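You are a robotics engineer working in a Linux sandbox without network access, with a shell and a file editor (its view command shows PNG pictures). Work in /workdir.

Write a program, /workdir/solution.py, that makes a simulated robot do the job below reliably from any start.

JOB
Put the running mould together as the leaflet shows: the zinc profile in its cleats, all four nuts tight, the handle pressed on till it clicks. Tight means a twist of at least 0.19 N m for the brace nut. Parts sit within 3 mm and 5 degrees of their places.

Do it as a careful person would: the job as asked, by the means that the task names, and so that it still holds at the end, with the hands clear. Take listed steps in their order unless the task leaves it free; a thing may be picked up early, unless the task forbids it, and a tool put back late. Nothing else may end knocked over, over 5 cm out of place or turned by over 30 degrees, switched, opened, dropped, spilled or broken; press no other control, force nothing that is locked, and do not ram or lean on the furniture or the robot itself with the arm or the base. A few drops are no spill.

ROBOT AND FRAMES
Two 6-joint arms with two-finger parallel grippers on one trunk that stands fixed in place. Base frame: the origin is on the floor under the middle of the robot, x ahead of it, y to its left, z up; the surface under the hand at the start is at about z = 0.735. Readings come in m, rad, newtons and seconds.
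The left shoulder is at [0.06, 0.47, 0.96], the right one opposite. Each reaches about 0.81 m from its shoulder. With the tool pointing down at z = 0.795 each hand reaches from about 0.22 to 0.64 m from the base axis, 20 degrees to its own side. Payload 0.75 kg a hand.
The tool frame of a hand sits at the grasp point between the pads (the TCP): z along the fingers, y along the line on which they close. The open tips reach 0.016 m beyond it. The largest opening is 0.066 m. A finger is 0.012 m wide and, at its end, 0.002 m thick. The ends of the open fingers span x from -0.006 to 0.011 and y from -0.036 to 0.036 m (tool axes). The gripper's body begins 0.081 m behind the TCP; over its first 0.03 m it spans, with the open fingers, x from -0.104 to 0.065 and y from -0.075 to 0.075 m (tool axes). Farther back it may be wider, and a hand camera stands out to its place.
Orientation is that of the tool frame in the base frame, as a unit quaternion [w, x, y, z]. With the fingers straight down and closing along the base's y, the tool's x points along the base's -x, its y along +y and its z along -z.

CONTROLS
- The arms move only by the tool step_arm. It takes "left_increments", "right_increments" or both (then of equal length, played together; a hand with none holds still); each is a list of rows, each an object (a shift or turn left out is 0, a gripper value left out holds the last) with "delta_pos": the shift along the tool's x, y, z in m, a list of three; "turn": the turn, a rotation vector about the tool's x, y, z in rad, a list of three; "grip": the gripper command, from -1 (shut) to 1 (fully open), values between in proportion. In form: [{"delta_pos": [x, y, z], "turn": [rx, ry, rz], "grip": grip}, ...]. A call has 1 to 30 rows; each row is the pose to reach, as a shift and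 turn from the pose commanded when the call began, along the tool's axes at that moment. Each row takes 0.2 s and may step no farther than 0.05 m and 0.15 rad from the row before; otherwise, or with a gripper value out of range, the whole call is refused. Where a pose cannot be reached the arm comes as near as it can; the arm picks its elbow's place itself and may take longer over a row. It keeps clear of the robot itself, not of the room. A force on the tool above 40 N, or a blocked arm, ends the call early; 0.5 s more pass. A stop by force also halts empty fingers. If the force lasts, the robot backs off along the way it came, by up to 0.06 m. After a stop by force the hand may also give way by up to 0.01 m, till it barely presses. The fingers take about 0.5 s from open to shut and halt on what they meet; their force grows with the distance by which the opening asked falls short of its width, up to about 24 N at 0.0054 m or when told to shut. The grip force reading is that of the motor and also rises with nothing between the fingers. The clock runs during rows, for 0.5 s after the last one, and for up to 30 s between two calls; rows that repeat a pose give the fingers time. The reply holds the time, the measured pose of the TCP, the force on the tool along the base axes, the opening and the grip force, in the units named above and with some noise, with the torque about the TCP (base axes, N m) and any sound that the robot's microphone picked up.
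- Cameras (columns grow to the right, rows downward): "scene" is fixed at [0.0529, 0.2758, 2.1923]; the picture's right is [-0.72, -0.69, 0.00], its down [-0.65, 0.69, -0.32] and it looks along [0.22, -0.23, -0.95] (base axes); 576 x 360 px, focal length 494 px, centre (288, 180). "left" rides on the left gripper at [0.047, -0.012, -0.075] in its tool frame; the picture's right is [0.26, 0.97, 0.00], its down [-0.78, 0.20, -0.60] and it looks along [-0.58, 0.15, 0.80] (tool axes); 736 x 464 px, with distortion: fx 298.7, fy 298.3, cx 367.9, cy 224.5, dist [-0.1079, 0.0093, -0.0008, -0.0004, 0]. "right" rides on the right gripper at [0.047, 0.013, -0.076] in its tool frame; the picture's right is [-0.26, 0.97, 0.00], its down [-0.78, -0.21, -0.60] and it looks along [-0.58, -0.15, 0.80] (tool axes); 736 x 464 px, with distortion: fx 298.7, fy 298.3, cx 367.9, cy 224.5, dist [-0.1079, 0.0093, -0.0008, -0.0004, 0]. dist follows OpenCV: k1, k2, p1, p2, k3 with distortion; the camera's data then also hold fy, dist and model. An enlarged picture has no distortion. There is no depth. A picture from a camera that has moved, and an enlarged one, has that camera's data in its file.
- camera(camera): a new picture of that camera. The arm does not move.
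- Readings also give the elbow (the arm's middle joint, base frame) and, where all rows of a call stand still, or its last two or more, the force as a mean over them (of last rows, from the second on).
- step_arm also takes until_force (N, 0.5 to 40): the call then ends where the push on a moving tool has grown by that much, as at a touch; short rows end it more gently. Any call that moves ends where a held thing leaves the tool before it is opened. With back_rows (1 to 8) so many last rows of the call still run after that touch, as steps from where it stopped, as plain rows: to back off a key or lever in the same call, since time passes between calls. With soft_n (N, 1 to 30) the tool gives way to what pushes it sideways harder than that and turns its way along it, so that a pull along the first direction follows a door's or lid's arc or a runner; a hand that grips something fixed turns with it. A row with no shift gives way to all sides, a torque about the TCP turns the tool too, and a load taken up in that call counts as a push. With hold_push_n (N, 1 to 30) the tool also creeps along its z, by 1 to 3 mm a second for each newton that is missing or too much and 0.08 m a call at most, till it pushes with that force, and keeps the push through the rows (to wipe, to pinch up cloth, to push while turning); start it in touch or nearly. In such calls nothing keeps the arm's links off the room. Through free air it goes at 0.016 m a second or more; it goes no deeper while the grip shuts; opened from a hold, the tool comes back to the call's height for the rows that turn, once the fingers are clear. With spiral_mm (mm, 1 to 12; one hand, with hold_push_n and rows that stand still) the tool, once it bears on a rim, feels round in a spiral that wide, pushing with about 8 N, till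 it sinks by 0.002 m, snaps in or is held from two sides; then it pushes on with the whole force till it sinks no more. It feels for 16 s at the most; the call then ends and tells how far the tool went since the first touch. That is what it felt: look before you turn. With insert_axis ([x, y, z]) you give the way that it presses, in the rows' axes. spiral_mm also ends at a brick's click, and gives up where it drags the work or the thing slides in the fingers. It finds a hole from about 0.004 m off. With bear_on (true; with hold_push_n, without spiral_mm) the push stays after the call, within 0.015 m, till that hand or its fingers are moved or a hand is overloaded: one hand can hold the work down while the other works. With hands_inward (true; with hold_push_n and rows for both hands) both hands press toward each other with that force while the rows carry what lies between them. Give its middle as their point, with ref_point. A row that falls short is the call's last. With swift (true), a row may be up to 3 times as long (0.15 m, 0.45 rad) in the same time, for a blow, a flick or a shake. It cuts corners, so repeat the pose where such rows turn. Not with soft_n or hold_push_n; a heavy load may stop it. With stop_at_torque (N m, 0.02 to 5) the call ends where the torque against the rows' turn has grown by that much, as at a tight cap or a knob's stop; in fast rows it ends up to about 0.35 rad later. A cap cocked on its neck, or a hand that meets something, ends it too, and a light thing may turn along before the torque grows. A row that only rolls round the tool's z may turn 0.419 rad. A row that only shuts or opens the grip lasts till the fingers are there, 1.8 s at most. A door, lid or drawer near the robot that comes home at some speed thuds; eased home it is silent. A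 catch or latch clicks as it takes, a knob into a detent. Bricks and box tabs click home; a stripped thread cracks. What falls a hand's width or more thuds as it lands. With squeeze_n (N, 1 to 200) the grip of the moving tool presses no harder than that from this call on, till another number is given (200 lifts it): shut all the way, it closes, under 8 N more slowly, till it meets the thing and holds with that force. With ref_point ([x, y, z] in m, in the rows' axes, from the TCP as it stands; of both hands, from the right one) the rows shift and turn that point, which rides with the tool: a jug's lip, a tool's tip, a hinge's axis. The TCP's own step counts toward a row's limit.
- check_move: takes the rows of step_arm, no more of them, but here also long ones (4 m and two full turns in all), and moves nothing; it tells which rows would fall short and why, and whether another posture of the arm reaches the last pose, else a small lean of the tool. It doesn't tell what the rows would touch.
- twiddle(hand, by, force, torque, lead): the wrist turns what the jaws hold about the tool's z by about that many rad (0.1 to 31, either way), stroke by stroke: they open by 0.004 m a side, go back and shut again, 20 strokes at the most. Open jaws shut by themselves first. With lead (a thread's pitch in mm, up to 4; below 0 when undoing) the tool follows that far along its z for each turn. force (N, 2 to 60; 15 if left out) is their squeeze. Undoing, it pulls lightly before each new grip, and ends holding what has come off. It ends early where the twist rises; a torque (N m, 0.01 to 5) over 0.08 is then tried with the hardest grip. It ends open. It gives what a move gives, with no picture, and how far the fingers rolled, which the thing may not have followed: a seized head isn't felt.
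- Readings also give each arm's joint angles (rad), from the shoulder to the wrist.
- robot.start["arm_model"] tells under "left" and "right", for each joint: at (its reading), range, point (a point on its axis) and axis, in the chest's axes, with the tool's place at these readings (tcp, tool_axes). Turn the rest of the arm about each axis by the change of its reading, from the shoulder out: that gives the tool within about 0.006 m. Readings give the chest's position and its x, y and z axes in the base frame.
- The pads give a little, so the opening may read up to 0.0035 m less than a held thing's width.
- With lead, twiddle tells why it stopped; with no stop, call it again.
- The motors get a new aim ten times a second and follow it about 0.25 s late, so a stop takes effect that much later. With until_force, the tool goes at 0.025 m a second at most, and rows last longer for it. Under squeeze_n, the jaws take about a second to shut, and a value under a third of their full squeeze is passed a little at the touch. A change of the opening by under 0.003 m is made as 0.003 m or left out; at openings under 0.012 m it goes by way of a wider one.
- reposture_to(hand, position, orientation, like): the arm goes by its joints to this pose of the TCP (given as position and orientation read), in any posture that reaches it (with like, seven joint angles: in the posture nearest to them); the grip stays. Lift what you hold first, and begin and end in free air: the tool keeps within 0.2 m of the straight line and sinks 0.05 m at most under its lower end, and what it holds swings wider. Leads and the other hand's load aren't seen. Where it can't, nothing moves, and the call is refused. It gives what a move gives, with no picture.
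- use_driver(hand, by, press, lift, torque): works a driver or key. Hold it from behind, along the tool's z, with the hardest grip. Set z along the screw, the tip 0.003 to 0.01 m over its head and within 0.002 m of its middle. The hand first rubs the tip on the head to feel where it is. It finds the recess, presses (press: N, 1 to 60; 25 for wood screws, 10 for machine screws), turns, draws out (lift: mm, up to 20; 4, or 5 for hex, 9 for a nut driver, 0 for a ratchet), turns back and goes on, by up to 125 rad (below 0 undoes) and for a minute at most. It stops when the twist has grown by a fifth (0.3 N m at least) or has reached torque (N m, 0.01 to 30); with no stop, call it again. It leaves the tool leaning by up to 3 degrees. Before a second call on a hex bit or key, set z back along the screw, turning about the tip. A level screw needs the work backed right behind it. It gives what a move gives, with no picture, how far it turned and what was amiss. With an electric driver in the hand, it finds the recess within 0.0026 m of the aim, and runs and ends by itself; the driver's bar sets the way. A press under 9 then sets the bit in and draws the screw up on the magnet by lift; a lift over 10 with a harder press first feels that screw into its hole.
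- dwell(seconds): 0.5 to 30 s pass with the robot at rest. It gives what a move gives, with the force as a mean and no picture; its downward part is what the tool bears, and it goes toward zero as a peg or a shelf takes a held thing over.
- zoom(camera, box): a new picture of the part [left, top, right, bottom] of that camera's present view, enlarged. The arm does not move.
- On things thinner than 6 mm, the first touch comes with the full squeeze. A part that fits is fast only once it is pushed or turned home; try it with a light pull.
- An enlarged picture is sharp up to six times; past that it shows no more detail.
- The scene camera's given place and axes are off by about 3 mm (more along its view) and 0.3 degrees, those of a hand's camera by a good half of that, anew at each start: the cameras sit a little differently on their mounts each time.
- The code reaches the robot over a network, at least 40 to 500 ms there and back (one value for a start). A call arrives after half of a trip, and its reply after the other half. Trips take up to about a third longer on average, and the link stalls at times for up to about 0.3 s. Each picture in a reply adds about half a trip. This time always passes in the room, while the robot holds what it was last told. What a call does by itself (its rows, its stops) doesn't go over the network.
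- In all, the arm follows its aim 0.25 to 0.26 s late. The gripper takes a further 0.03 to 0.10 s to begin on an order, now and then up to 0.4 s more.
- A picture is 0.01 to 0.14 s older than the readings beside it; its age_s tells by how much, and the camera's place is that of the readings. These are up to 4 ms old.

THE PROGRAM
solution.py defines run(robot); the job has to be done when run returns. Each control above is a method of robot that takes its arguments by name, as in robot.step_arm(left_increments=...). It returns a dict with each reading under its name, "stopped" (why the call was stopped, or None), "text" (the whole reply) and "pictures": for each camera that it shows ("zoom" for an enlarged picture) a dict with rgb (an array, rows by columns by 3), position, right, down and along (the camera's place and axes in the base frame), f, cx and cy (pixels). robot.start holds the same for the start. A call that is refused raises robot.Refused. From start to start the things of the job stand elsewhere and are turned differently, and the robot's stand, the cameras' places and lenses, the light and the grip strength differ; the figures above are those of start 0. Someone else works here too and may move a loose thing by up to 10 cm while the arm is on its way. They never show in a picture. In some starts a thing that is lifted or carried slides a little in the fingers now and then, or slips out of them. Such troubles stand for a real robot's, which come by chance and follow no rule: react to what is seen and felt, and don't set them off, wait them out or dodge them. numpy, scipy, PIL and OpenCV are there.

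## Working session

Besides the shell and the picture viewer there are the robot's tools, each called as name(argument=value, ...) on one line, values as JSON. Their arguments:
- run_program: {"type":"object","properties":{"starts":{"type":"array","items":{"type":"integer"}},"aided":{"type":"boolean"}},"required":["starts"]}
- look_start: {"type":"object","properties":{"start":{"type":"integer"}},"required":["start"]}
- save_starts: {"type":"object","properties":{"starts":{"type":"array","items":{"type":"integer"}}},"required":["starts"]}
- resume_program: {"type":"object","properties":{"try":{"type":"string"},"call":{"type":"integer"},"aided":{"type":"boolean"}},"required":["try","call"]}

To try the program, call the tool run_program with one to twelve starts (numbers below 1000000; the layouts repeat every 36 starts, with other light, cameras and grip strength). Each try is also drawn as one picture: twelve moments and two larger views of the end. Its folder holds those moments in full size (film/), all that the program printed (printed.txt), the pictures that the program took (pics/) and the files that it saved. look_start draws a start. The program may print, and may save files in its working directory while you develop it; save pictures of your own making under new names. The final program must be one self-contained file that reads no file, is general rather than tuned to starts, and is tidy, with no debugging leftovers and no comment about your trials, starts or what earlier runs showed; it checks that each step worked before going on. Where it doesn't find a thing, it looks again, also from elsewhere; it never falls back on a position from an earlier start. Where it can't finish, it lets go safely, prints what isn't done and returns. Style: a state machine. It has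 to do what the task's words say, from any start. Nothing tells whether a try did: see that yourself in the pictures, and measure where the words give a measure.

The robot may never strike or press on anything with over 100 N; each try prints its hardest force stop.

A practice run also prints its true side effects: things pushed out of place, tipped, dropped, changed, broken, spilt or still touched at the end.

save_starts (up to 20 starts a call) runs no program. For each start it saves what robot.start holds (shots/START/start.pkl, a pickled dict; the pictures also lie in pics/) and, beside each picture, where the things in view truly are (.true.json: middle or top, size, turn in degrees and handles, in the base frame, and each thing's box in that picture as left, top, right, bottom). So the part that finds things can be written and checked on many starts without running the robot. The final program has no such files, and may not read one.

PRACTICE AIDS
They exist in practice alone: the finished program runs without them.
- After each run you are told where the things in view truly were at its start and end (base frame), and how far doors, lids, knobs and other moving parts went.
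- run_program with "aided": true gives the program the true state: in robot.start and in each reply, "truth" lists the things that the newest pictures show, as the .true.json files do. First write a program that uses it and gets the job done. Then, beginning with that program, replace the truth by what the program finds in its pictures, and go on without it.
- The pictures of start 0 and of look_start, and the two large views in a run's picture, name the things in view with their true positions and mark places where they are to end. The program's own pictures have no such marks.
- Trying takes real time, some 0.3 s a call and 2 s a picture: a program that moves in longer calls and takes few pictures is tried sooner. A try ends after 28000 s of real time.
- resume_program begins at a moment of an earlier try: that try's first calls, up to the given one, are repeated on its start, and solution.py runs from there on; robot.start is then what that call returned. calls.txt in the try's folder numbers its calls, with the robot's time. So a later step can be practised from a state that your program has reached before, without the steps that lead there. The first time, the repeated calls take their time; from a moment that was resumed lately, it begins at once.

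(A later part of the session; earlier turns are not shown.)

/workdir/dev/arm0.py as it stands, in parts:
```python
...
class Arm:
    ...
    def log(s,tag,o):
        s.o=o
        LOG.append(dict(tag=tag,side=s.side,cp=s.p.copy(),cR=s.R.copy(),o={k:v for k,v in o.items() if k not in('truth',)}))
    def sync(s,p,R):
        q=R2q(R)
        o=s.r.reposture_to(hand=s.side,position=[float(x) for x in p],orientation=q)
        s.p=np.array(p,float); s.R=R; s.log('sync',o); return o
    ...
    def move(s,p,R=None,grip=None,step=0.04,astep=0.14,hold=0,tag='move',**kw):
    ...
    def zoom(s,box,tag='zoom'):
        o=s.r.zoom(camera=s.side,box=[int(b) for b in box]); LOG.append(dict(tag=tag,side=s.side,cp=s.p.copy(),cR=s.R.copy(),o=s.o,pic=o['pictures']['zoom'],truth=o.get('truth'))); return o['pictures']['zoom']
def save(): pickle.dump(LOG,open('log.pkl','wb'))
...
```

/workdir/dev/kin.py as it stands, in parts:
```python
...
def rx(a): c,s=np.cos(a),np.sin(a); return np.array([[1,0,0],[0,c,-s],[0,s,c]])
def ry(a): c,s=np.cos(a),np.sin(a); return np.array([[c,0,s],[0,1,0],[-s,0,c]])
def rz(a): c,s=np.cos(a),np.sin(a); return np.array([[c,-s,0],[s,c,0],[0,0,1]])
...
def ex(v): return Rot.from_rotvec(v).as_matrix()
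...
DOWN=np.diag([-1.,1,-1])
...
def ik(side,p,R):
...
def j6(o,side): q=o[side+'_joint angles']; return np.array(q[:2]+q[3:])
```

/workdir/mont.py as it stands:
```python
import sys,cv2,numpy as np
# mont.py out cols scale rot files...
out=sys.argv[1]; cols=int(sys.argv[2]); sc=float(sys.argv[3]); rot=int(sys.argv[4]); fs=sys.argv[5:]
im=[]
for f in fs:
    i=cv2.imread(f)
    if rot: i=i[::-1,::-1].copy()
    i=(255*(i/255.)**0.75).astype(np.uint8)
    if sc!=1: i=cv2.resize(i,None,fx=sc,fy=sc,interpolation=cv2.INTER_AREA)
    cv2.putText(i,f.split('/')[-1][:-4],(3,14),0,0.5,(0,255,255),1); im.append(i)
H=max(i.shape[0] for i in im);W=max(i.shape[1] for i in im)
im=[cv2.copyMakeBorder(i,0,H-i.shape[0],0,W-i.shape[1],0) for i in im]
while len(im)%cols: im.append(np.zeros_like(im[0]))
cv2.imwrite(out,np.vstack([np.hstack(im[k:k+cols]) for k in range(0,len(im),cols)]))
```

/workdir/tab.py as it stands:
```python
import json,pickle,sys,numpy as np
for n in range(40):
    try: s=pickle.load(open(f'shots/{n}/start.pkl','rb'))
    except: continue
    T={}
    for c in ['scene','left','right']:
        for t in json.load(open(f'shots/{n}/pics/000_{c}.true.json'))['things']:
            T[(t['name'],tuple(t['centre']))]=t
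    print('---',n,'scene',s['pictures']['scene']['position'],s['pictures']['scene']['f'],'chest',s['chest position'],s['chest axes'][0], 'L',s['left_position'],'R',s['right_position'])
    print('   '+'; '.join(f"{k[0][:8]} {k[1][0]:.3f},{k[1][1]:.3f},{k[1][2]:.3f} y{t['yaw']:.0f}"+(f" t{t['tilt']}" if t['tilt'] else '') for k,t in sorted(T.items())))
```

run_program(starts=[0], aided=true)

```text
start 0: the program ran to its end; ended at 124 s after 113 calls; force stops 0; side effects: none; picture: runs/007_start0/film.png
truly, at the start (base frame, m): stock middle [0.486, -0.36, 0.797], turned -90.0 degrees; zinc profile middle [0.406, -0.335, 0.795], turned -90.0 degrees; pillar middle [0.566, 0.154, 0.774], turned 8.0 degrees; long brace middle [0.495, 0.26, 0.757], turned -89.0 degrees; pillar middle [0.286, 0.266, 0.774], turned -19.0 degrees; short brace middle [0.435, 0.26, 0.757], turned -92.0 degrees; brace nut middle [0.335, 0.403, 0.752], turned 45.0 degrees; brace nut middle [0.435, 0.391, 0.752], turned -119.0 degrees; brace nut middle [0.491, -0.201, 0.752], turned -119.0 degrees; brace nut middle [0.231, -0.48, 0.752], turned 125.0 degrees; red handle middle [0.358, -0.35, 0.758], turned 2.0 degrees; slipper middle [0.395, 0.03, 0.797], turned -90.0 degrees; running mould work board middle [0.4, -0.04, 0.749], turned -90.0 degrees; leaflet middle [0.742, -0.078, 0.868], turned -93.0 degrees
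truly, at the end (base frame, m): stock middle [0.486, -0.36, 0.797], turned -90.0 degrees; zinc profile middle [0.406, -0.335, 0.795], turned -90.0 degrees; pillar middle [0.566, 0.154, 0.774], turned 8.0 degrees; long brace middle [0.495, 0.26, 0.757], turned -89.0 degrees; pillar middle [0.286, 0.266, 0.774], turned -19.0 degrees; short brace middle [0.435, 0.26, 0.757], turned -92.0 degrees; brace nut middle [0.335, 0.403, 0.752], turned 45.0 degrees; brace nut middle [0.435, 0.391, 0.752], turned -119.0 degrees; brace nut middle [0.491, -0.201, 0.752], turned -119.0 degrees; brace nut middle [0.231, -0.48, 0.752], turned 125.0 degrees; red handle middle [0.358, -0.35, 0.758], turned 2.0 degrees; slipper middle [0.398, 0.014, 0.797], turned -84.0 degrees; running mould work board middle [0.4, -0.04, 0.749], turned -90.0 degrees
007  0.0501 -0.0007] [-1.5, -1.9, -0.1]
4 4 [ 0.0005  0.0152  0.0043 -0.0013  0.0401 -0.0007] [-1.4, -1.7, 1.2]
4 2 [ 0.0005  0.0152  0.0043 -0.0013  0.0171  0.0003] [1.2, 1.4, 1.7]
4 0 [ 0.0005  0.0152  0.0043 -0.0013  0.0071  0.0003] [-1.6, -2.0, 0.2]
4 -2 [ 0.0005  0.0152  0.0043 -0.0013 -0.0059  0.0003] [-1.2, -2.7, 0.3]
4 -4 [ 0.0005  0.0152  0.0043 -0.0033 -0.0269  0.0043] [-0.5, -0.5, 1.4]
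4 -6 [ 0.0005  0.0152  0.0043 -0.0033 -0.0369  0.0043] [-1.6, -2.7, 0.8]
4 -7 [ 0.0005  0.0152  0.0033 -0.0053 -0.0489  0.0073] [-1.3, -2.5, 0.8]
4 -6 [ 0.0005  0.0152  0.0033 -0.0013 -0.0489 -0.0027] [-0.4, -0.5, -0.3]
4 -4 [ 0.0005  0.0162  0.0043 -0.0013 -0.0329 -0.0027] [-0.8, -1.4, -0.5]
4 -2 [ 0.0005  0.0162  0.0043 -0.0013 -0.0139  0.0023] [-2.4, -2.7, -0.3]
4 0 [ 0.0005  0.0162  0.0043 -0.0013 -0.0069  0.0003] [0.4, -0.3, -0.1]
5 2 [ 0.0005  0.0162  0.0043  0.0007 -0.0039  0.0133] [-2.2, -1.6, -0.5]
5 4 [ 0.0005  0.0162  0.0043  0.0037 -0.0039  0.0213] [-2.2, -0.7, -0.5]
5 6 [ 0.0005  0.0162  0.0033 -0.0013 -0.0039  0.0443] [-0.9, -1.6, -1.1]
5 7 [ 0.0005  0.0162  0.0033  0.0037 -0.0039  0.0483] [-1.3, -0.9, -0.1]
5 6 [ 0.0005  0.0162  0.0033  0.0017 -0.0039  0.0493] [2.8, 3.7, 2.2]
5 4 [ 0.0005  0.0162  0.0043 -0.0013 -0.0039  0.0413] [1.7, 1.8, 1.6]
5 2 [ 0.0005  0.0162  0.0043  0.0017 -0.0039  0.0163] [2.2, 0.5, 0.6]
5 0 [ 0.0005  0.0162  0.0043  0.0017 -0.0039  0.0003] [1.9, 3.0, 2.7]
5 -2 [ 0.0005  0.0162  0.0043  0.0007 -0.0039 -0.0117] [0.7, -1.7, -1.2]
5 -4 [ 0.0005  0.0162  0.0043 -0.0013 -0.0019 -0.0237] [0.6, -0.1, -1.6]
5 -6 [ 0.0005  0.0162  0.0043  0.0007 -0.0019 -0.0467] [-1.5, -0.8, -0.9]
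5 -7 [ 0.0005  0.0162  0.0043  0.0057  0.0001 -0.0587] [-1.1, -1.1, 0.0]
5 -6 [ 0.0005  0.0162  0.0043  0.0037  0.0011 -0.0497] [-1.3, -2.6, -0.7]
5 -4 [ 0.0005  0.0162  0.0043  0.0007  0.0001 -0.0377] [0.2, 0.1, 1.7]
5 -2 [ 0.0005  0.0162  0.0043  0.0037  0.0001 -0.0287] [-1.3, -1.3, -0.6]
5 0 [ 0.0005  0.0162  0.0043 -0.0013  0.0001 -0.0047] [-0.3, -0.8, 1.2]
t 34.16274285316467
0.075 [0.3184, 0.0789, 0.7675] [-4.7, 7.5, 1.7]
0.06999999999999999 [0.3186, 0.074, 0.7675] [-5.2, 8.7, 3.4]
0.06499999999999999 [0.3183, 0.0696, 0.7675] [-4.5, 8.8, 2.3]
0.059999999999999984 [0.3183, 0.0651, 0.7675] [-5.7, 8.2, 1.9]
0.05499999999999998 [0.3184, 0.0601, 0.7674] [-5.1, 9.7, 2.6]
0.049999999999999975 [0.3181, 0.0556, 0.7669] [-5.1, 9.4, 1.8]
0.04499999999999997 [0.3179, 0.0492, 0.7667] [-5.6, 9.1, 1.6]
0.039999999999999966 [0.3177, 0.0447, 0.7673] [-5.5, 9.6, 1.2]
```

```bash
cd /workdir; ls runs/007_start0; head -26 runs/007_start0/printed.txt | cut -c1-400; cat > t.py <<'E'
import pickle,sys; sys.path.insert(0,'dev')
from kin import *
np.set_printoptions(precision=1,suppress=True,linewidth=170)
L=pickle.load(open('runs/007_start0/log.pkl','rb'))
for j in range(6):
    E=[e for e in L if e['tag']==f'j{j}']
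    qc=np.array([ik('right',e['cp'],e['cR']) for e in E]); q=np.array([j6(e['o'],'right') for e in E])
    q0=qc[7]
    print(j,'cmd',(qc[:,j]-q0[j])*1e3);print('  got',(q[:,j]-q0[j])*1e3); print('  sd others',q.std(0)*1e3)
E
python3 t.py
```

```text
calls.txt
film
film.png
log.pkl
pics
printed.txt
solution.py
left hand would fall short: row 1 (row 1: the arm is stretched; short by 0.824 m and 0.0 rad; no clear posture reaches the last pose from here)
{'stopped': None, 'text': 'every row is in reach', 'every row is in reach': '', 'truth': [{'name': 'stock', 'centre': [0.486, -0.36, 0.797], 'size': [0.224, 0.026, 0.106], 'yaw': -90.0, 'tilt': 0, 'foot_top_z': [0.744, 0.85]}, {'name': 'zinc profile', 'centre': [0.406, -0.335, 0.795], 'size': [0.132, 0.002, 0.102], 'yaw': -90.0, 'tilt': 2, 'foot_top_z': [0.744, 0.846]}, {'name': 'pillar', 'centre'
time: 3.9
left_position: [0.3017, 0.3988, 1.0441]
left_orientation: [-0.012, 0.001, 1.0, 0.004]
left_wrist_force: [6.4, -2.0, 3.5]
left_moment: [0.03, 0.15, 0.04]
left_width: 0.066
left_grasp_force: 0.0
left_joint angles: [0.286, -0.335, 0.0, 1.969, 0.0, 1.532, 0.283]
left_elbow: [0.019, 0.4821, 1.263]
right_position: [0.4001, -0.1513, 0.9484]
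right_orientation: [0.163, -0.288, 0.942, 0.05]
right_wrist_force: [1.6, 0.8, 3.2]
right_moment: [-0.07, 0.13, -0.08]
right_width: 0.066
right_grasp_force: 0.1
right_joint angles: [0.78, 0.204, 0.0, 1.724, -0.08, 0.878, 0.227]
right_elbow: [0.145, -0.3861, 1.242]
chest position: [0.0, 0.0001, 0.9598]
chest axes: [[1.0, 0.0, 0.0], [0.0, 1.0, 0.0], [0.0, 0.0, 1.0]]
0 2 [ 0.0075  0.0062  0.0033 -0.0033  0.0011  0.0063] [1.0, 0.7, 2.6]
0 4 [ 0.0145  0.0062  0.0033 -0.0033  0.0011  0.0063] [-0.3, 0.6, 3.3]
0 6 [ 0.0235  0.0062  0.0033 -0.0033  0.0011  0.0063] [-0.8, -1.0, 1.4]
0 7 [ 0.0285  0.0082  0.0033 -0.0033  0.0011  0.0043] [-1.9, -3.2, 1.0]
0 6 [ 0.0285  0.0082  0.0033 -0.0033  0.0011  0.0043] [-3.0, -2.6, 1.4]
0 cmd [  8.  16.  24.  28.  24.  16.   8.   0.  -8. -16. -24. -28. -24. -16.  -8.   0.]
  got [  7.5  14.5  23.5  28.5  28.5  23.5  14.5   3.5  -1.5 -10.5 -18.5 -22.5 -24.5 -18.5 -10.5  -1.5]
  sd others [17.9  1.   0.5  0.   2.1  2.3]
1 cmd [  8.  16.  24.  28.  24.  16.   8.   0.  -8. -16. -24. -28. -24. -16.  -8.   0.]
  got [15.2 18.2 27.2 32.2 34.2 34.2 34.2 34.2 32.2 23.2 16.2 15.2 13.2 13.2 13.2 13.2]
  sd others [0.9 8.9 1.3 0.7 2.4 2.5]
2 cmd [  8.  16.  24.  28.  24.  16.   8.   0.  -8. -16. -24. -28. -24. -16.  -8.   0.]
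  got [  8.3  17.3  27.3  34.3  36.3  34.3  24.3  13.3   1.3  -3.7  -5.7 -16.7 -16.7 -10.7  -3.7   1.3]
  sd others [ 1.   0.  17.8  1.   3.   2.2]
3 cmd [ 16.  32.  48.  56.  48.  32.  16.   0. -16. -32. -48. -56. -48. -32. -16.   0.]
  got [ 12.7  28.7  43.7  50.7  52.7  33.7  17.7   8.7 -12.3 -29.3 -45.3 -53.3 -46.3 -38.3 -17.3  -1.3]
  sd others [ 0.9  1.   1.1 35.   1.2  2. ]
4 cmd [ 16.  32.  48.  56.  48.  32.  16.   0. -16. -32. -48. -56. -48. -32. -16.   0.]
  got [ 19.1  26.1  42.1  49.1  50.1  40.1  17.1   7.1  -5.9 -26.9 -36.9 -48.9 -48.9 -32.9 -13.9  -6.9]
  sd others [ 0.   0.4  0.3  1.5 33.4  2.5]
5 cmd [ 16.  32.  48.  56.  48.  32.  16.   0. -16. -32. -48. -56. -48. -32. -16.   0.]
  got [ 13.3  21.3  44.3  48.3  49.3  41.3  16.3   0.3 -11.7 -23.7 -46.7 -58.7 -49.7 -37.7 -28.7  -4.7]
  sd others [ 0.   0.   0.4  2.1  1.9 35.7]
```

```bash
cd /workdir
python3 mont.py pics/a.png 5 0.55 0 $(for i in $(seq 0 29); do echo shots/$i/pics/000_scene.png; done)
```

```text
(no output)
```

View /workdir/pics/a.png

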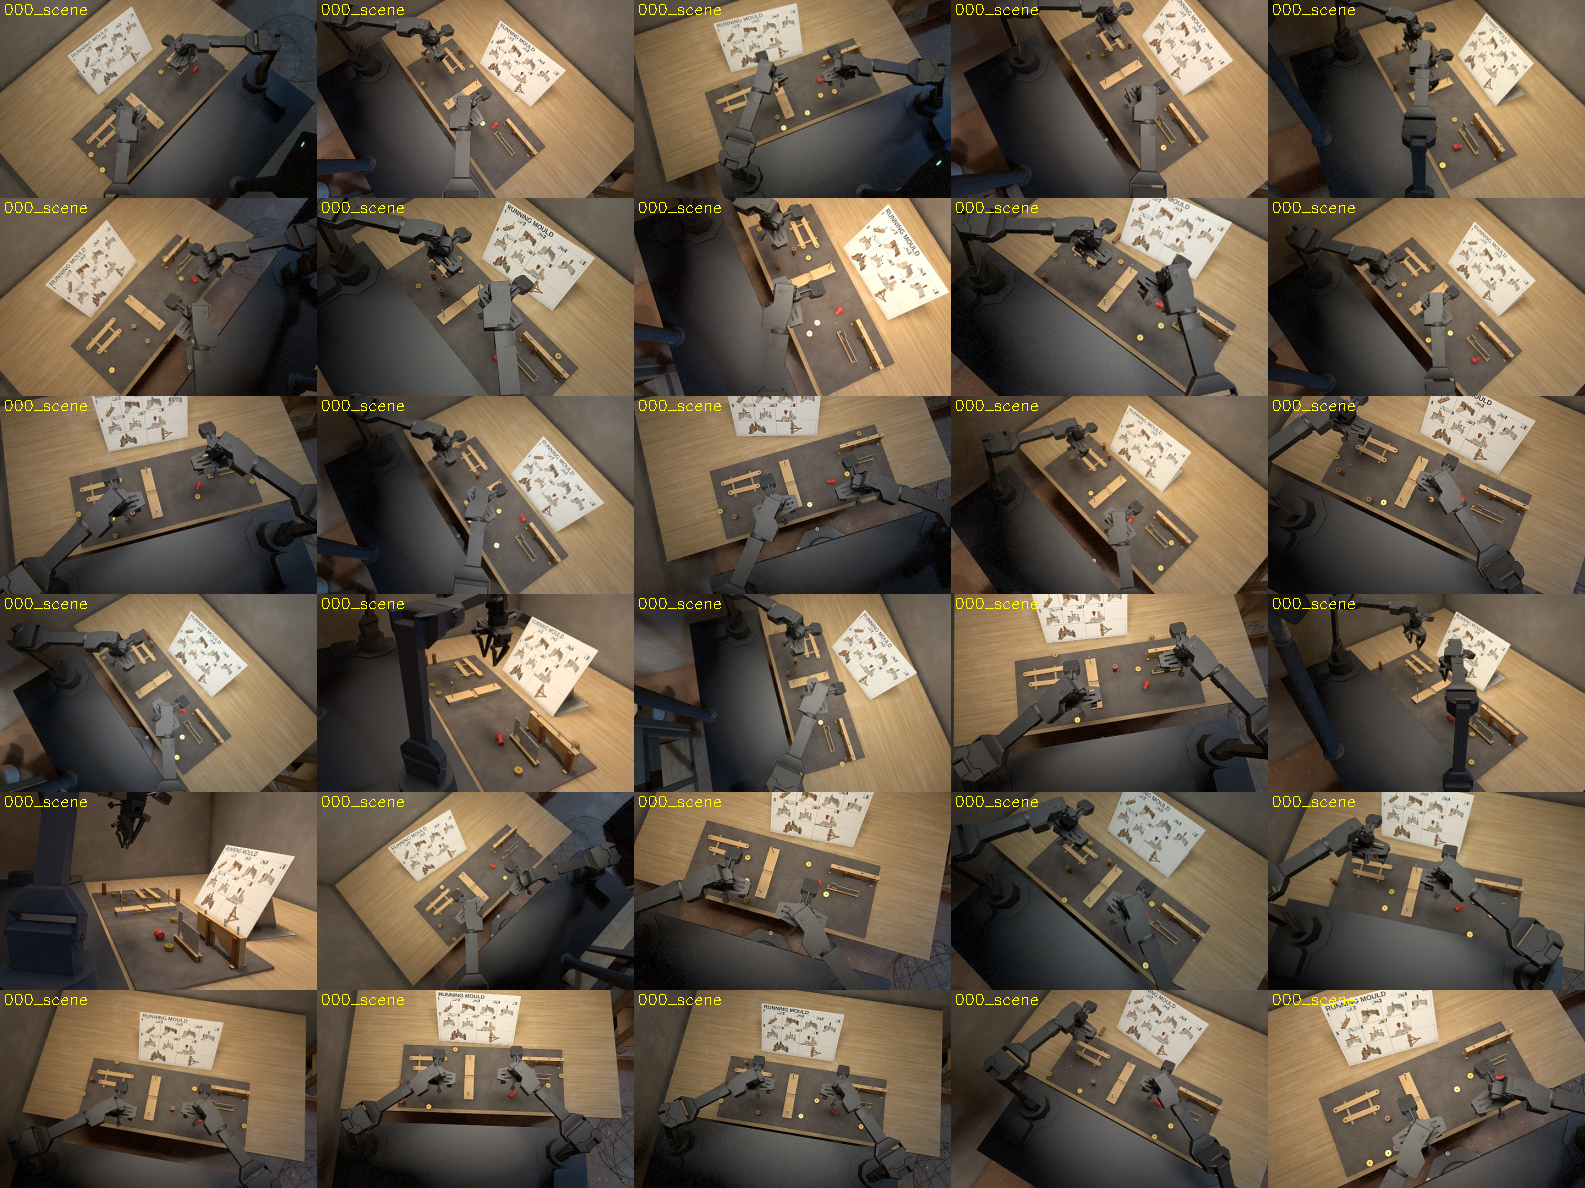

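```bash
cd /workdir; cat dev/kin.py dev/arm0.py > solution.py; cat >> solution.py <<'E'
np.set_printoptions(precision=4,suppress=True,linewidth=150)
def run(robot):
    L=Arm(robot,'left'); R=Arm(robot,'right')
    B=np.array([t for t in robot.start['truth'] if 'board' in t['name']][0]['centre']); B[2]=0.744
    rng=np.random.default_rng(1)
    L.sync([0.25,0.45,1.05],DOWN); R.sync([0.25,-0.45,1.05],DOWN)
    for A,sg in ((R,1),(L,-1)):
        tg=[[0.06,-0.31,0.04],[0,0.07,0.02]] if sg==1 else [[0.06,0.3,0.0],[0,0.07,0.02]]
        for T in tg:
            n=0
            for yaw in (-100,-60,-20,20,60,100,130):
              for rep in range(2):
                for k in range(200):
                    tilt=rng.uniform(-15,45); roll=rng.uniform(-12,12)
                    Rt=rz(sg*(yaw+rng.uniform(-15,15))*D)@ry(-tilt*D)@rx(roll*D)@DOWN
                    cam=np.array([0.047,0.013*sg,-0.076]); ray=np.array([-0.25,-0.065*sg,0.96]); ray/=np.linalg.norm(ray)
                    p=B+T-Rt@(cam+ray*rng.uniform(0.22,0.36))
                    q=ik(A.side,p,Rt)
                    w=p-Rt[:,2]*0.2
                    if q is None or q[2]<0.6 or p[2]<0.92 or p[0]<0.25 or w[0]<0.22 or w[0]>0.58 or p[0]>0.6 or abs(q[5])>2.8 or abs(q[3])>1.5 or q[1]>1.15 or q[4]>2.1: continue
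                    break
                else: continue
                o=A.move(p,Rt,hold=1)
                print(A.side,yaw,p,o[A.side+'_position'],j6(o,A.side))
                A.cam()
                if rep==0: A.zoom([368-167,0,368+167,211])
        A.move([0.25,-0.45*sg,1.05],DOWN)
    save()
E
```

```text
(no output)
```

run_program(starts=[0,7], aided=true)

```text
start 0: the program ran to its end; ended at 151 s after 144 calls; force stops 0; side effects: none; picture: runs/008_start0/film.png
truly, at the start (base frame, m): stock middle [0.486, -0.36, 0.797], turned -90.0 degrees; zinc profile middle [0.406, -0.335, 0.795], turned -90.0 degrees; pillar middle [0.566, 0.154, 0.774], turned 8.0 degrees; long brace middle [0.495, 0.26, 0.757], turned -89.0 degrees; pillar middle [0.286, 0.266, 0.774], turned -19.0 degrees; short brace middle [0.435, 0.26, 0.757], turned -92.0 degrees; brace nut middle [0.335, 0.403, 0.752], turned 45.0 degrees; brace nut middle [0.435, 0.391, 0.752], turned -119.0 degrees; brace nut middle [0.491, -0.201, 0.752], turned -119.0 degrees; brace nut middle [0.231, -0.48, 0.752], turned 125.0 degrees; red handle middle [0.358, -0.35, 0.758], turned 2.0 degrees; slipper middle [0.395, 0.03, 0.797], turned -90.0 degrees; running mould work board middle [0.4, -0.04, 0.749], turned -90.0 degrees; leaflet middle [0.742, -0.078, 0.868], turned -93.0 degrees
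truly, at the end (base frame, m): stock middle [0.486, -0.36, 0.797], turned -90.0 degrees; zinc profile middle [0.406, -0.335, 0.795], turned -90.0 degrees; pillar middle [0.566, 0.154, 0.774], turned 8.0 degrees; long brace middle [0.495, 0.26, 0.757], turned -89.0 degrees; pillar middle [0.286, 0.266, 0.774], turned -19.0 degrees; short brace middle [0.435, 0.26, 0.757], turned -92.0 degrees; brace nut middle [0.335, 0.403, 0.752], turned 45.0 degrees; brace nut middle [0.435, 0.391, 0.752], turned -119.0 degrees; brace nut middle [0.491, -0.201, 0.752], turned -119.0 degrees; brace nut middle [0.231, -0.48, 0.752], turned 125.0 degrees; red handle middle [0.358, -0.35, 0.758], turned 2.0 degrees; leaflet middle [0.742, -0.078, 0.868], turned -93.0 degrees
ft -60 [0.4167 0.2602 0.9813] [0.4176, 0.2572, 0.9663] [0.506 0.145 1.71  0.072 1.157 1.316]
left -20 [0.4637 0.2206 0.9651] [0.4633, 0.2225, 0.9594] [ 0.552  0.552  1.114 -0.005  1.644  1.005]
left -20 [0.4476 0.2946 0.9935] [0.4474, 0.2941, 0.9755] [0.309 0.258 1.532 0.257 1.379 0.838]
left 20 [0.3907 0.3143 0.9365] [0.3896, 0.3153, 0.9259] [ 0.353 -0.026  2.098  0.213  0.836 -0.148]
left 20 [0.3694 0.3125 0.979 ] [0.3663, 0.3146, 0.9643] [ 0.414 -0.134  2.072  0.115  0.984  0.031]
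left 60 [0.4262 0.3722 0.9799] [0.4226, 0.372, 0.976] [ 0.108  0.04   1.838  0.316  1.21  -1.241]
left 60 [0.3557 0.3556 0.9522] [0.3549, 0.3578, 0.9452] [ 0.243 -0.281  2.327  0.286  0.738 -1.065]
left 100 [0.5112 0.2834 1.0064] [0.51, 0.2838, 1.0002] [ 0.391  0.653  0.805  0.002  1.888 -1.484]
left 100 [0.4937 0.3981 0.9643] [0.4933, 0.3984, 0.9469] [-0.009  0.431  1.408  0.389  1.504 -1.855]
left 130 [0.4837 0.37   0.9326] [0.4824, 0.3731, 0.9134] [ 0.047  0.391  1.581  0.41   1.295 -2.176]
left 130 [0.5296 0.3409 0.9694] [0.5287, 0.3418, 0.9619] [ 0.171  0.618  1.011  0.237  1.705 -2.133]
left -100 [0.4051 0.0297 0.9758] [0.4432, 0.136, 0.9559] [ 0.677  0.595  1.044  0.099  1.546 -3.053]
left -100 [0.3639 0.0135 1.0179] [0.4417, 0.1266, 0.9722] [ 0.707  0.597  0.986  0.066  1.581 -3.058]
left -60 [ 0.3367 -0.0184  0.9724] [0.4414, 0.1249, 0.9739] [ 0.71   0.597  0.977  0.066  1.585 -3.058]
left -60 [0.4095 0.0264 0.927 ] [0.4406, 0.1249, 0.9653] [ 0.71   0.597  1.007  0.066  1.557 -3.058]
left -20 [0.346  0.0076 1.0273] [0.4403, 0.1183, 0.9799] [ 0.724  0.616  0.927  0.058  1.618 -3.06 ]
left -20 [0.3285 0.0227 0.989 ] [0.4369, 0.1102, 0.9709] [ 0.747  0.654  0.887  0.038  1.644 -3.058]
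left 20 [0.2956 0.1343 0.9404] [0.435, 0.1077, 0.9706] [ 0.756  0.661  0.878  0.031  1.651 -3.058]
left 20 [0.3285 0.1203 1.0067] [0.3881, 0.1474, 1.0011] [ 0.785  0.22   1.494 -0.019  1.225 -2.972]
left 60 [0.4031 0.1275 0.9826] [0.3599, 0.1384, 0.9851] [ 0.89   0.162  1.641 -0.138  1.101 -3.06 ]
left 60 [0.3709 0.1583 0.9494] [0.3626, 0.1341, 0.9952] [ 0.89   0.173  1.588 -0.131  1.145 -3.06 ]
left 100 [0.3976 0.1923 0.9728] [0.3622, 0.1336, 0.9953] [ 0.894  0.178  1.581 -0.138  1.157 -3.06 ]
left 100 [0.4304 0.0776 0.9311] [0.3061, 0.1378, 0.8904] [ 1.185  0.176  2.103 -0.904  0.719 -1.831]
left 130 [0.415  0.0873 1.0131] [0.268, 0.1742, 0.9457] [ 1.157 -0.182  2.318 -0.714  0.578 -2.955]
left 130 [0.3926 0.0428 0.9265] [0.3096, 0.1802, 0.865] [ 0.993  0.068  2.478 -2.089  0.295 -1.347]

start 7: the program ran to its end; ended at 111 s after 141 calls; force stops 0; side effects: none; picture: runs/008_start7/film.png
truly, at the start (base frame, m): stock middle [0.536, -0.36, 0.797], turned -90.0 degrees; zinc profile middle [0.456, -0.335, 0.795], turned -90.0 degrees; pillar middle [0.426, 0.181, 0.774], turned -3.0 degrees; long brace middle [0.545, 0.26, 0.757], turned -89.0 degrees; pillar middle [0.324, 0.138, 0.774], turned 75.0 degrees; short brace middle [0.485, 0.26, 0.757], turned -92.0 degrees; brace nut middle [0.317, 0.37, 0.752], turned -134.0 degrees; brace nut middle [0.481, 0.126, 0.752], turned -66.0 degrees; brace nut middle [0.384, -0.184, 0.752], turned 123.0 degrees; brace nut middle [0.33, -0.215, 0.752], turned -178.0 degrees; red handle middle [0.5, -0.175, 0.758], turned 114.0 degrees; slipper middle [0.445, 0.03, 0.797], turned -90.0 degrees; running mould work board middle [0.45, -0.04, 0.749], turned -90.0 degrees
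truly, at the end (base frame, m): stock middle [0.536, -0.36, 0.797], turned -90.0 degrees; zinc profile middle [0.456, -0.335, 0.795], turned -90.0 degrees; pillar middle [0.426, 0.181, 0.774], turned -3.0 degrees; long brace middle [0.545, 0.26, 0.757], turned -89.0 degrees; pillar middle [0.324, 0.138, 0.774], turned 75.0 degrees; short brace middle [0.485, 0.26, 0.757], turned -92.0 degrees; brace nut middle [0.317, 0.37, 0.752], turned -134.0 degrees; brace nut middle [0.481, 0.126, 0.752], turned -66.0 degrees; brace nut middle [0.384, -0.184, 0.752], turned 123.0 degrees; brace nut middle [0.33, -0.215, 0.752], turned -178.0 degrees; red handle middle [0.5, -0.175, 0.758], turned 114.0 degrees; running mould work board middle [0.45, -0.04, 0.749], turned -90.0 degrees; slipper middle [0.445, 0.03, 0.797], turned -90.0 degrees; leaflet middle [0.78, -0.092, 0.868], turned -86.0 degrees
[0.4743 0.2138 1.0096] [0.4744, 0.2136, 0.9887] [ 0.581  0.433  1.204 -0.066  1.464  1.77 ]
left -20 [0.3717 0.2017 0.9361] [0.3707, 0.2035, 0.9217] [ 0.941  0.199  1.878 -0.578  1.04   1.482]
left -20 [0.4887 0.2864 0.9392] [0.4847, 0.2875, 0.9336] [0.325 0.365 1.51  0.202 1.213 0.649]
left 20 [0.4826 0.2314 0.9456] [0.4807, 0.2334, 0.9392] [ 0.557  0.531  1.213 -0.108  1.482  0.429]
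left 20 [0.4533 0.3008 0.9305] [0.4514, 0.301, 0.9145] [ 0.347  0.209  1.815  0.157  0.942 -0.044]
left 60 [0.4872 0.359  0.9212] [0.4837, 0.3592, 0.9158] [ 0.075  0.318  1.691  0.45   1.129 -1.161]
left 60 [0.3972 0.3166 0.9877] [0.3975, 0.3187, 0.9757] [ 0.438 -0.101  2.004 -0.038  0.949 -0.522]
left 100 [0.4858 0.3919 0.9556] [0.4831, 0.3921, 0.9497] [ 0.002  0.229  1.7    0.435  1.161 -1.916]
left 100 [0.5282 0.442  0.9384] [0.5254, 0.4416, 0.9324] [-0.164  0.55   1.316  0.552  1.522 -1.936]
left 130 [0.5055 0.3114 0.9416] [0.5046, 0.3128, 0.9206] [ 0.293  0.417  1.463  0.115  1.216 -1.838]
left 130 [0.5265 0.2652 0.9313] [0.5241, 0.2668, 0.9243] [ 0.433  0.63   1.089 -0.052  1.499 -1.85 ]
left -100 [0.4612 0.0509 0.9237] [0.4853, 0.1414, 0.9172] [ 0.641  0.63   1.112  0.049  1.316 -3.054]
left -100 [0.4215 0.0202 0.9409] [0.4904, 0.0978, 0.9318] [ 0.759  1.026  0.328 -0.138  1.847 -2.922]
left -60 [0.428  0.0339 0.9248] [0.4856, 0.1006, 0.9072] [ 0.757  0.941  0.576 -0.124  1.695 -3.054]
left -60 [0.4101 0.015  0.9541] [0.4888, 0.0973, 0.9313] [ 0.759  1.025  0.333 -0.131  1.847 -3.056]
left -20 [0.4314 0.0305 0.93  ] [0.4879, 0.098, 0.9102] [ 0.759  1.04   0.374 -0.131  1.82  -3.06 ]
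left -20 [0.3515 0.0187 1.0114] [0.4874, 0.0977, 0.9113] [ 0.761  1.035  0.379 -0.131  1.82  -3.06 ]
left 20 [0.3563 0.0322 0.9531] [0.4865, 0.0979, 0.9083] [ 0.763  1.037  0.386 -0.131  1.817 -3.06 ]
left 20 [0.3677 0.018  0.937 ] [0.4843, 0.0985, 0.9073] [ 0.763  0.995  0.471 -0.126  1.77  -3.061]
left 60 [0.4264 0.0479 0.9464] [0.4832, 0.0989, 0.9074] [ 0.763  0.972  0.515 -0.126  1.744 -3.058]
left 60 [0.3705 0.1031 0.977 ] [0.4855, 0.0962, 0.9296] [ 0.763  0.984  0.415 -0.124  1.801 -3.054]
left 100 [0.4604 0.0809 0.9467] [0.4821, 0.0979, 0.9052] [ 0.77   0.99   0.49  -0.134  1.761 -3.056]
left 100 [0.4308 0.1587 0.995 ] [0.4828, 0.0975, 0.912] [ 0.77   0.983  0.48  -0.136  1.768 -3.058]
left 130 [0.4983 0.1455 0.9218] [0.4817, 0.0951, 0.9173] [ 0.775  0.981  0.466 -0.138  1.777 -3.058]
left 130 [0.4099 0.0267 0.9244] [0.4316, 0.1561, 0.875] [ 0.73   0.36   1.768 -0.113  0.656 -3.063]
```

```bash
cd /workdir; ls runs; du -sh runs/*; df -h .
```

```text
002_start1
004_start0
005_start0
006_start0
007_start0
008_start0
008_start7
1.2M	runs/002_start1
6.4M	runs/004_start0
9.9M	runs/005_start0
16M	runs/006_start0
5.5M	runs/007_start0
120M	runs/008_start0
125M	runs/008_start7
Filesystem      Size  Used Avail Use% Mounted on
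/dev/vda        252G  1.8G   80G   3% /
```

```bash
cd /workdir; cat > dev/vis.py <<'E'
import cv2
from scipy.spatial import ConvexHull
from scipy.ndimage import map_coordinates

MM = 1e-3

def pose(R=None, p=(0, 0, 0)):
    T = np.eye(4)
    if R is not None:
        T[:3, :3] = R
    T[:3, 3] = p
    return T

def inv(T):
    return pose(T[:3, :3].T, -T[:3, :3].T @ T[:3, 3])

def carry(T, P):
    return np.asarray(P) @ T[:3, :3].T + T[:3, 3]

def unit(v):
    return v / np.linalg.norm(v, axis=-1, keepdims=True)

COLOURS = {'wood': (205, 165, 108), 'batten': (180, 148, 98), 'board': (88, 80, 73), 'table': (185, 148, 95),
           'cleat': (150, 82, 42), 'zinc': (125, 125, 122), 'steel': (150, 148, 145), 'brass': (170, 135, 48),
           'red': (165, 40, 32), 'hole': (45, 28, 15), 'finger': (30, 28, 24)}

class Solid:
    """A convex piece of a part, given by its corners in mm."""
    def __init__(self, corners, stuff, weight=1.0):
        self.corners = np.array(corners, float) * MM
        self.stuff, self.weight = stuff, weight
        hull = ConvexHull(self.corners)
        self.planes = hull.equations[np.unique(hull.equations.round(6), axis=0, return_index=True)[1]]
        ends, faces = [], []
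        for i, (tri, near) in enumerate(zip(hull.simplices, hull.neighbors)):
            for k, j in enumerate(near):
                if j > i and hull.equations[i, :3] @ hull.equations[j, :3] < 1 - 1e-8:
                    ends.append(np.delete(tri, k))
                    faces.append([hull.equations[i], hull.equations[j]])
        self.ends, self.faces = np.array(ends), np.array(faces)
        self.sharp = np.sum(self.faces[:, 0, :3] * self.faces[:, 1, :3], 1) < np.cos(28 * D)
        self.centre = (self.corners.min(0) + self.corners.max(0)) / 2
        self.radius = np.linalg.norm(self.corners - self.centre, axis=1).max()

    def hit(self, origin, rays):
        """Distance along each unit ray to the piece (inf for a miss), and the normal there."""
        slope = rays @ self.planes[:, :3].T
        slope[np.abs(slope) < 1e-12] = 1e-12
        t = -(self.planes[:, :3] @ origin + self.planes[:, 3]) / slope
        entering = np.where(slope < 0, t, -np.inf)
        face = entering.argmax(1)
        enter = entering[np.arange(len(rays)), face]
        met = (enter < np.where(slope > 0, t, np.inf).min(1)) & (enter > 0)
        return np.where(met, enter, np.inf), self.planes[face, :3]

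def box(xs, ys, zs, stuff, weight=1.0):
    return Solid([(x, y, z) for x in xs for y in ys for z in zs], stuff, weight)

def ring(x, y, z, r, n=32):
    return [(x + r * np.cos(a), y + r * np.sin(a), z) for a in np.arange(n) * 2 * np.pi / n]

def lathe(x, y, profile, stuff, weight=1.0, n=32):
    return Solid([c for z, r in profile for c in ring(x, y, z, r, n)], stuff, weight)

def plate(xs, outline, stuff, weight=1.0):
    return Solid([(x, y, z) for x in xs for y, z in outline], stuff, weight)

class Picture:
    """A picture with its lens and the camera's pose in the base frame."""
    def __init__(self, data):
        self.rgb = np.asarray(data['rgb'])
        self.f = np.array([data['f'], data.get('fy', data['f'])])
        self.c = np.array([data['cx'], data['cy']])
        self.k = np.array(data.get('dist', np.zeros(5)), float)
        axes = np.array([data['right'], data['down'], data['along']], float).T
        u, _, vt = np.linalg.svd(axes)
        self.read = pose(u @ vt, data['position'])
        self.T = self.read.copy()
        self.log = np.log(cv2.GaussianBlur(self.rgb.astype(np.float32), (0, 0), 0.7) + 12)

    def pixels(self, P):
        """Pixels of points given in the camera's frame."""
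        xy = P[:, :2] / np.maximum(P[:, 2:], 1e-4)
        x, y = xy.T
        r2 = np.minimum(x * x + y * y, 4.0)
        k1, k2, p1, p2, _ = self.k
        tangential = np.stack([2 * p1 * x * y + p2 * (r2 + 2 * x * x), p1 * (r2 + 2 * y * y) + 2 * p2 * x * y], 1)
        return (xy * (1 + k1 * r2 + k2 * r2 * r2)[:, None] + tangential) * self.f + self.c - HALF

    def project(self, P):
        return self.pixels(carry(inv(self.T), np.atleast_2d(P)))

    def rays(self, uv):
        """Unit rays through pixels, in the base frame."""
        uv = np.atleast_2d(np.asarray(uv, float))
        P = np.c_[(uv - self.c) / self.f, np.ones(len(uv))]
        for _ in range(12 if self.k.any() else 1):
            P[:, :2] += (uv - self.pixels(P)) / self.f
        return unit(P) @ self.T[:3, :3].T

    def inside(self, uv, margin=2):
        h, w = self.rgb.shape[:2]
        return (uv[:, 0] > margin) & (uv[:, 0] < w - 1 - margin) & (uv[:, 1] > margin) & (uv[:, 1] < h - 1 - margin)

    def sample(self, uv):
        uv = uv.astype(np.float32)
        return cv2.remap(self.log, uv[..., 0], uv[..., 1], cv2.INTER_LINEAR, borderMode=cv2.BORDER_REPLICATE)

HALF = 0.5

def cast(bodies, origin, rays):
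    """First piece met by each ray: its distance, colour, normal and the index of its body."""
    n = len(rays)
    depth, colour, normal, owner = np.full(n, np.inf), np.zeros((n, 3)), np.zeros((n, 3)), np.full(n, -1)
    for b, (solids, T) in enumerate(bodies):
        o, d = carry(inv(T), origin), rays @ T[:3, :3]
        for s in solids:
            to = s.centre - o
            near = np.flatnonzero(to @ to - (d @ to) ** 2 < s.radius ** 2)
            if len(near):
                t, nrm = s.hit(o, d[near])
                first = t < depth[near]
                k = near[first]
                depth[k], colour[k], normal[k], owner[k] = t[first], COLOURS[s.stuff], nrm[first] @ T[:3, :3].T, b
    return depth, colour, normal, owner

def shade(colour, normal):
    return np.log(colour * (0.55 + 0.45 * np.maximum(normal[:, 2:], -0.5)) + 12)

def outline(pic, bodies, wanted, spacing=6.0):
    """Points on the visible edges of the wanted bodies, with the step in colour that is expected across each."""
    rows = []
    for b in wanted:
        solids, T = bodies[b]
        C = inv(pic.T) @ T
        eye = np.append(inv(C)[:3, 3], 1)
        for i, s in enumerate(solids):
            if s.weight == 0:
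                continue
            front = s.faces @ eye > 0
            ends = s.ends[np.where(s.sharp, front.any(1), front[:, 0] != front[:, 1])]
            A, B = s.corners[ends[:, 0]], s.corners[ends[:, 1]]
            depth = np.maximum(np.linalg.norm(carry(C, (A + B) / 2), axis=1), 0.05)
            count = np.clip(np.linalg.norm(B - A, axis=1) / depth * pic.f[0] / spacing + 0.7, 1, 300).astype(int)
            e = np.repeat(np.arange(len(ends)), count)
            frac = (np.arange(len(e)) - np.repeat(np.cumsum(count) - count, count) + 0.5) / count[e]
            P = A[e] + (B - A)[e] * frac[:, None]
            rows.append(np.c_[P, carry(C, P), unit(B - A)[e] @ C[:3, :3].T, np.full(len(e), b), np.full(len(e), s.weight), np.full(len(e), i), ends[e], frac])
    rows = np.vstack(rows)
    rows = rows[rows[:, 5] > 0.02]
    uv = pic.pixels(rows[:, 3:6])
    keep = pic.inside(uv, 4)
    rows, uv = rows[keep], uv[keep]
    P, along = rows[:, 3:6], rows[:, 6:9]
    tangent = unit(pic.pixels(P + 1e-5 * along) - uv + 1e-12)
    across = np.stack([-tangent[:, 1], tangent[:, 0]], 1)
    origin = pic.T[:3, 3]
    sides = [cast(bodies, origin, pic.rays(uv + 0.8 * k * across)) for k in (-1, 1)]
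    reach = np.linalg.norm(P, axis=1)
    own = cast(bodies, origin, unit(P) @ pic.T[:3, :3].T)[0]
    step = shade(*sides[1][1:3]) - shade(*sides[0][1:3])
    known = np.isfinite(sides[0][0]) & np.isfinite(sides[1][0])
    keep = (own > reach - 0.0004) & known & (np.linalg.norm(step, axis=1) > 0.15)
    keep &= np.minimum(sides[0][0], sides[1][0]) > reach - 0.01
    return dict(point=rows[keep, :3], body=rows[keep, 9].astype(int), weight=rows[keep, 10], uv=uv[keep],
                across=across[keep], step=step[keep], ident=rows[keep, 11:])

def responses(pic, edge, reach):
    """How well the picture shows the expected step at each whole-pixel offset across the edges."""
    offsets = np.arange(-reach - 1, reach + 2)
    line = pic.sample(edge['uv'][:, None] + offsets[None, :, None] * edge['across'][:, None])
    slope = (line[:, 2:] - line[:, :-2]) / 2
    mean = lambda v: v.mean(-1, keepdims=True)
    tint = lambda v: 2.0 * v - 1.3 * mean(v)
    return np.einsum('nkc,nc->nk', tint(slope), unit(tint(edge['step'])))

def match(pic, edge, reach):
    """The pixel at which each edge point is seen, and how clearly."""
    r = responses(pic, edge, reach + 1)
    offsets = np.arange(-reach, reach + 1)
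    mid = r[:, 1:-1]
    peak = (mid >= r[:, :-2]) & (mid >= r[:, 2:])
    k = np.where(peak, np.sqrt(np.maximum(mid, 0)) * np.exp(-0.5 * (offsets / (0.9 * reach)) ** 2), -1).argmax(1)
    i = np.arange(len(k))
    a, b, c = r[i, k], r[i, k + 1], r[i, k + 2]
    shift = offsets[k] + np.clip(0.5 * (a - c) / np.minimum(a - 2 * b + c, -1e-9), -0.5, 0.5)
    clear = np.where(peak[i, k], np.clip((b - 0.015) / 0.06, 0, 1), 0)
    return edge['uv'] + shift[:, None] * edge['across'], clear

def jacobian(pic, P, across):
    """Pixels that a point (camera frame) moves across its edge for each metre along the camera's axes."""
    uv = pic.pixels(P)
    return np.stack([np.sum((pic.pixels(P + 1e-6 * e) - uv) * across, 1) / 1e-6 for e in np.eye(3)], 1)

def nudge(x):
    return pose(ex(x[3:]), x[:3])
E
cat > dev/geo.py <<'E'
G=dict(sl_l=125,sl_w=25,sl_h=20,gr_w=9.3,gr_z=12,st_x=100,st_r=3,st_top=106,st_ch=1.0,st_tr=2.0,
 k_t=9,k_h=81,k_a=40,k_b=-184,k_s3=-100,k_s4=-160,k_peg=0,peg_r=4,peg_top=94,
 c1a=-34,c1b=-42,c1c=-48,c2a=-177,c2b=-171,c2c=-164,c_t=12,c_o=17,c_top=79,c_lip=74,c_bot=0,
 n1=26,n2=-26,nz=12,a1=-52,a1z=55,a2=-78,a2z=55,a3=-103,a3z=33,a4=-135,a4z=27,a5=-160,a5z=8,
 z_l=66,z_t=1,z_h=79,z_tab=102,z_ta=44,z_tb=38,
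 bl=94.3,bs=70.7,b_w=11,b_h=10,b_hole=3.6,
 bat_x0=15,bat_x1=115,bat_y0=250,bat_y1=350,bat_w=4,bat_h=8,
 zh_x=5,zh_in=2,zh_out=8,zh_y0=-365,zh_y1=-225,zh_h=20,
 bk_x=86,bk_in=9.5,bk_out=17,bk_y0=-215,bk_y1=-425,bk_w=5,bk_h=14,
 bd_x=180,bd_y=450,bd_h=9)
def stud(g,x,y,z0):
    return lathe(x,y,[(z0,g['st_r']),(g['st_top']-g['st_ch'],g['st_r']),(g['st_top'],g['st_tr'])],'steel',n=16)
def slipper(g):
    w=(-g['sl_w'],g['sl_w'])
    return [box((-g['sl_l'],g['sl_l']),w,(0,g['gr_z']),'wood')]+[box((s*g['gr_w'],s*g['sl_l']),w,(g['gr_z'],g['sl_h']),'wood') for s in(-1,1)]+[stud(g,s*g['st_x'],0,g['sl_h']) for s in(-1,1)]
def stock(g):
    t=(-g['k_t'],g['k_t']); h=g['k_h']
    low=[(g['k_a'],0),(g['n1'],0),(g['n1'],g['nz']),(g['n2'],g['nz']),(g['n2'],0),(g['a1'],0),(g['a1'],g['a1z']),(g['a2'],g['a2z']),(g['a3'],g['a3z']),(g['a4'],g['a4z']),(g['a5'],g['a5z']),(g['a5'],0),(g['k_b'],0)]
    S=[plate(t,[a,b,(b[0],h),(a[0],h)],'wood') for a,b in zip(low,low[1:]) if a[0]!=b[0]]
    S+=[stud(g,0,g['k_s3'],h),stud(g,0,g['k_s4'],h),lathe(0,g['k_peg'],[(h,g['peg_r']),(g['peg_top']-1,g['peg_r']),(g['peg_top'],g['peg_r']-1)],'steel',n=16)]
    for c in('c1','c2'):
        S+=[box((-g['k_t'],-g['c_t']),(g[c+'a'],g[c+'b']),(g['c_bot'],g['c_top']),'cleat'),box((-g['c_t'],-g['c_o']),(g[c+'a'],g[c+'c']),(g['c_bot'],g['c_lip']),'cleat')]
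    return S
def zinc(g):
    t=(-g['z_t'],g['z_t']); l=g['z_l']
    return [box(t,(-l,l),(50,g['z_h']),'zinc'),plate(t,[(l,g['z_h']),(l,g['z_tab']),(g['z_ta'],g['z_tab']),(g['z_tb'],g['z_h'])],'zinc'),box(t,(l-10,l),(0,50),'zinc'),plate(t,[(-l,50),(-l,0),(-30,10),(30,50)],'zinc')]
def brace(g,k):
    l=g[k]; a=np.linspace(-np.pi/2,np.pi/2,13)
    S=[Solid([(s*(l+g['b_w']*np.cos(b)),g['b_w']*np.sin(b),z) for s in(-1,1) for b in a for z in(0,g['b_h'])],'wood')]
    return S+[lathe(s*l,0,[(g['b_h']-.1,g['b_hole']),(g['b_h']+.02,g['b_hole'])],'hole',n=16) for s in(-1,1)]
def board(g):
    S=[box((-g['bd_x'],g['bd_x']),(-g['bd_y'],g['bd_y']),(-g['bd_h'],0),'board'),box((-195,600),(-900,900),(-40,-g['bd_h']),'table',0)]
    S+=[box((g['bat_x0'],g['bat_x1']),(y-g['bat_w'],y+g['bat_w']),(0,g['bat_h']),'batten') for y in(g['bat_y0'],g['bat_y1'])]
    S+=[box((g['zh_x']+s*g['zh_in'],g['zh_x']+s*g['zh_out']),(g['zh_y0'],g['zh_y1']),(0,g['zh_h']),'batten') for s in(-1,1)]
    S+=[box((g['bk_x']+4+s*g['bk_in'],g['bk_x']+4+s*g['bk_out']),(y-g['bk_w'],y+g['bk_w']),(0,g['bk_h']),'batten') for s in(-1,1) for y in(g['bk_y0'],g['bk_y1'])]
    return S
def models(g): return [board(g),slipper(g),stock(g),zinc(g),brace(g,'bl'),brace(g,'bs')]
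def start_poses(B):
    B=np.array([B[0],B[1],0.744])
    return [pose(None,B),pose(None,B+[-.005,.07,0]),pose(None,B+[.090,-.32+.072,0]),pose(ry(2*D),B+[.0045,-.295,0]),pose(rz(91*D),B+[.095,.3,.008]),pose(rz(88*D),B+[.035,.3,.008])]
E
cat > dv.py <<'E'
import pickle,sys,json
for f in ('kin','vis','geo'): exec(open(f'/workdir/dev/{f}.py').read())
np.set_printoptions(precision=2,suppress=True,linewidth=170)
def draw(pic,bodies,wanted=None,sp=3,rot=True):
    im=(255*(pic.rgb[:,:,::-1]/255.)**.75).astype(np.uint8).copy()
    e=outline(pic,bodies,range(len(bodies)) if wanted is None else wanted,sp)
    for u,v in e['uv']: im[int(round(v)),int(round(u))]=(0,255,0)
    return im[::-1,::-1].copy() if rot else im
def grid(ims,cols,out,sc=1):
    H=max(i.shape[0] for i in ims);W=max(i.shape[1] for i in ims)
    ims=[cv2.copyMakeBorder(i,0,H-i.shape[0],0,W-i.shape[1],0) for i in ims]
    while len(ims)%cols: ims.append(np.zeros_like(ims[0]))
    M=np.vstack([np.hstack(ims[k:k+cols]) for k in range(0,len(ims),cols)])
    if sc!=1: M=cv2.resize(M,None,fx=sc,fy=sc,interpolation=cv2.INTER_AREA)
    cv2.imwrite(out,M)
E
cat > t.py <<'E'
exec(open('dv.py').read())
import time
L=[e for e in pickle.load(open('runs/008_start0/log.pkl','rb')) if 'pic' in e]
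bodies=list(zip(models(G),start_poses([.4,-.04])))
ims=[]
for i in (3,4,28,49):
    t=time.time(); ims.append(draw(Picture(L[i]['pic']),bodies)); print(time.time()-t,L[i]['side'])
grid(ims,2,'pics/a.png')
E
python3 t.py
```

```text
0.07885384559631348 right
0.06697988510131836 right
0.04869651794433594 right
0.046369075775146484 left
```

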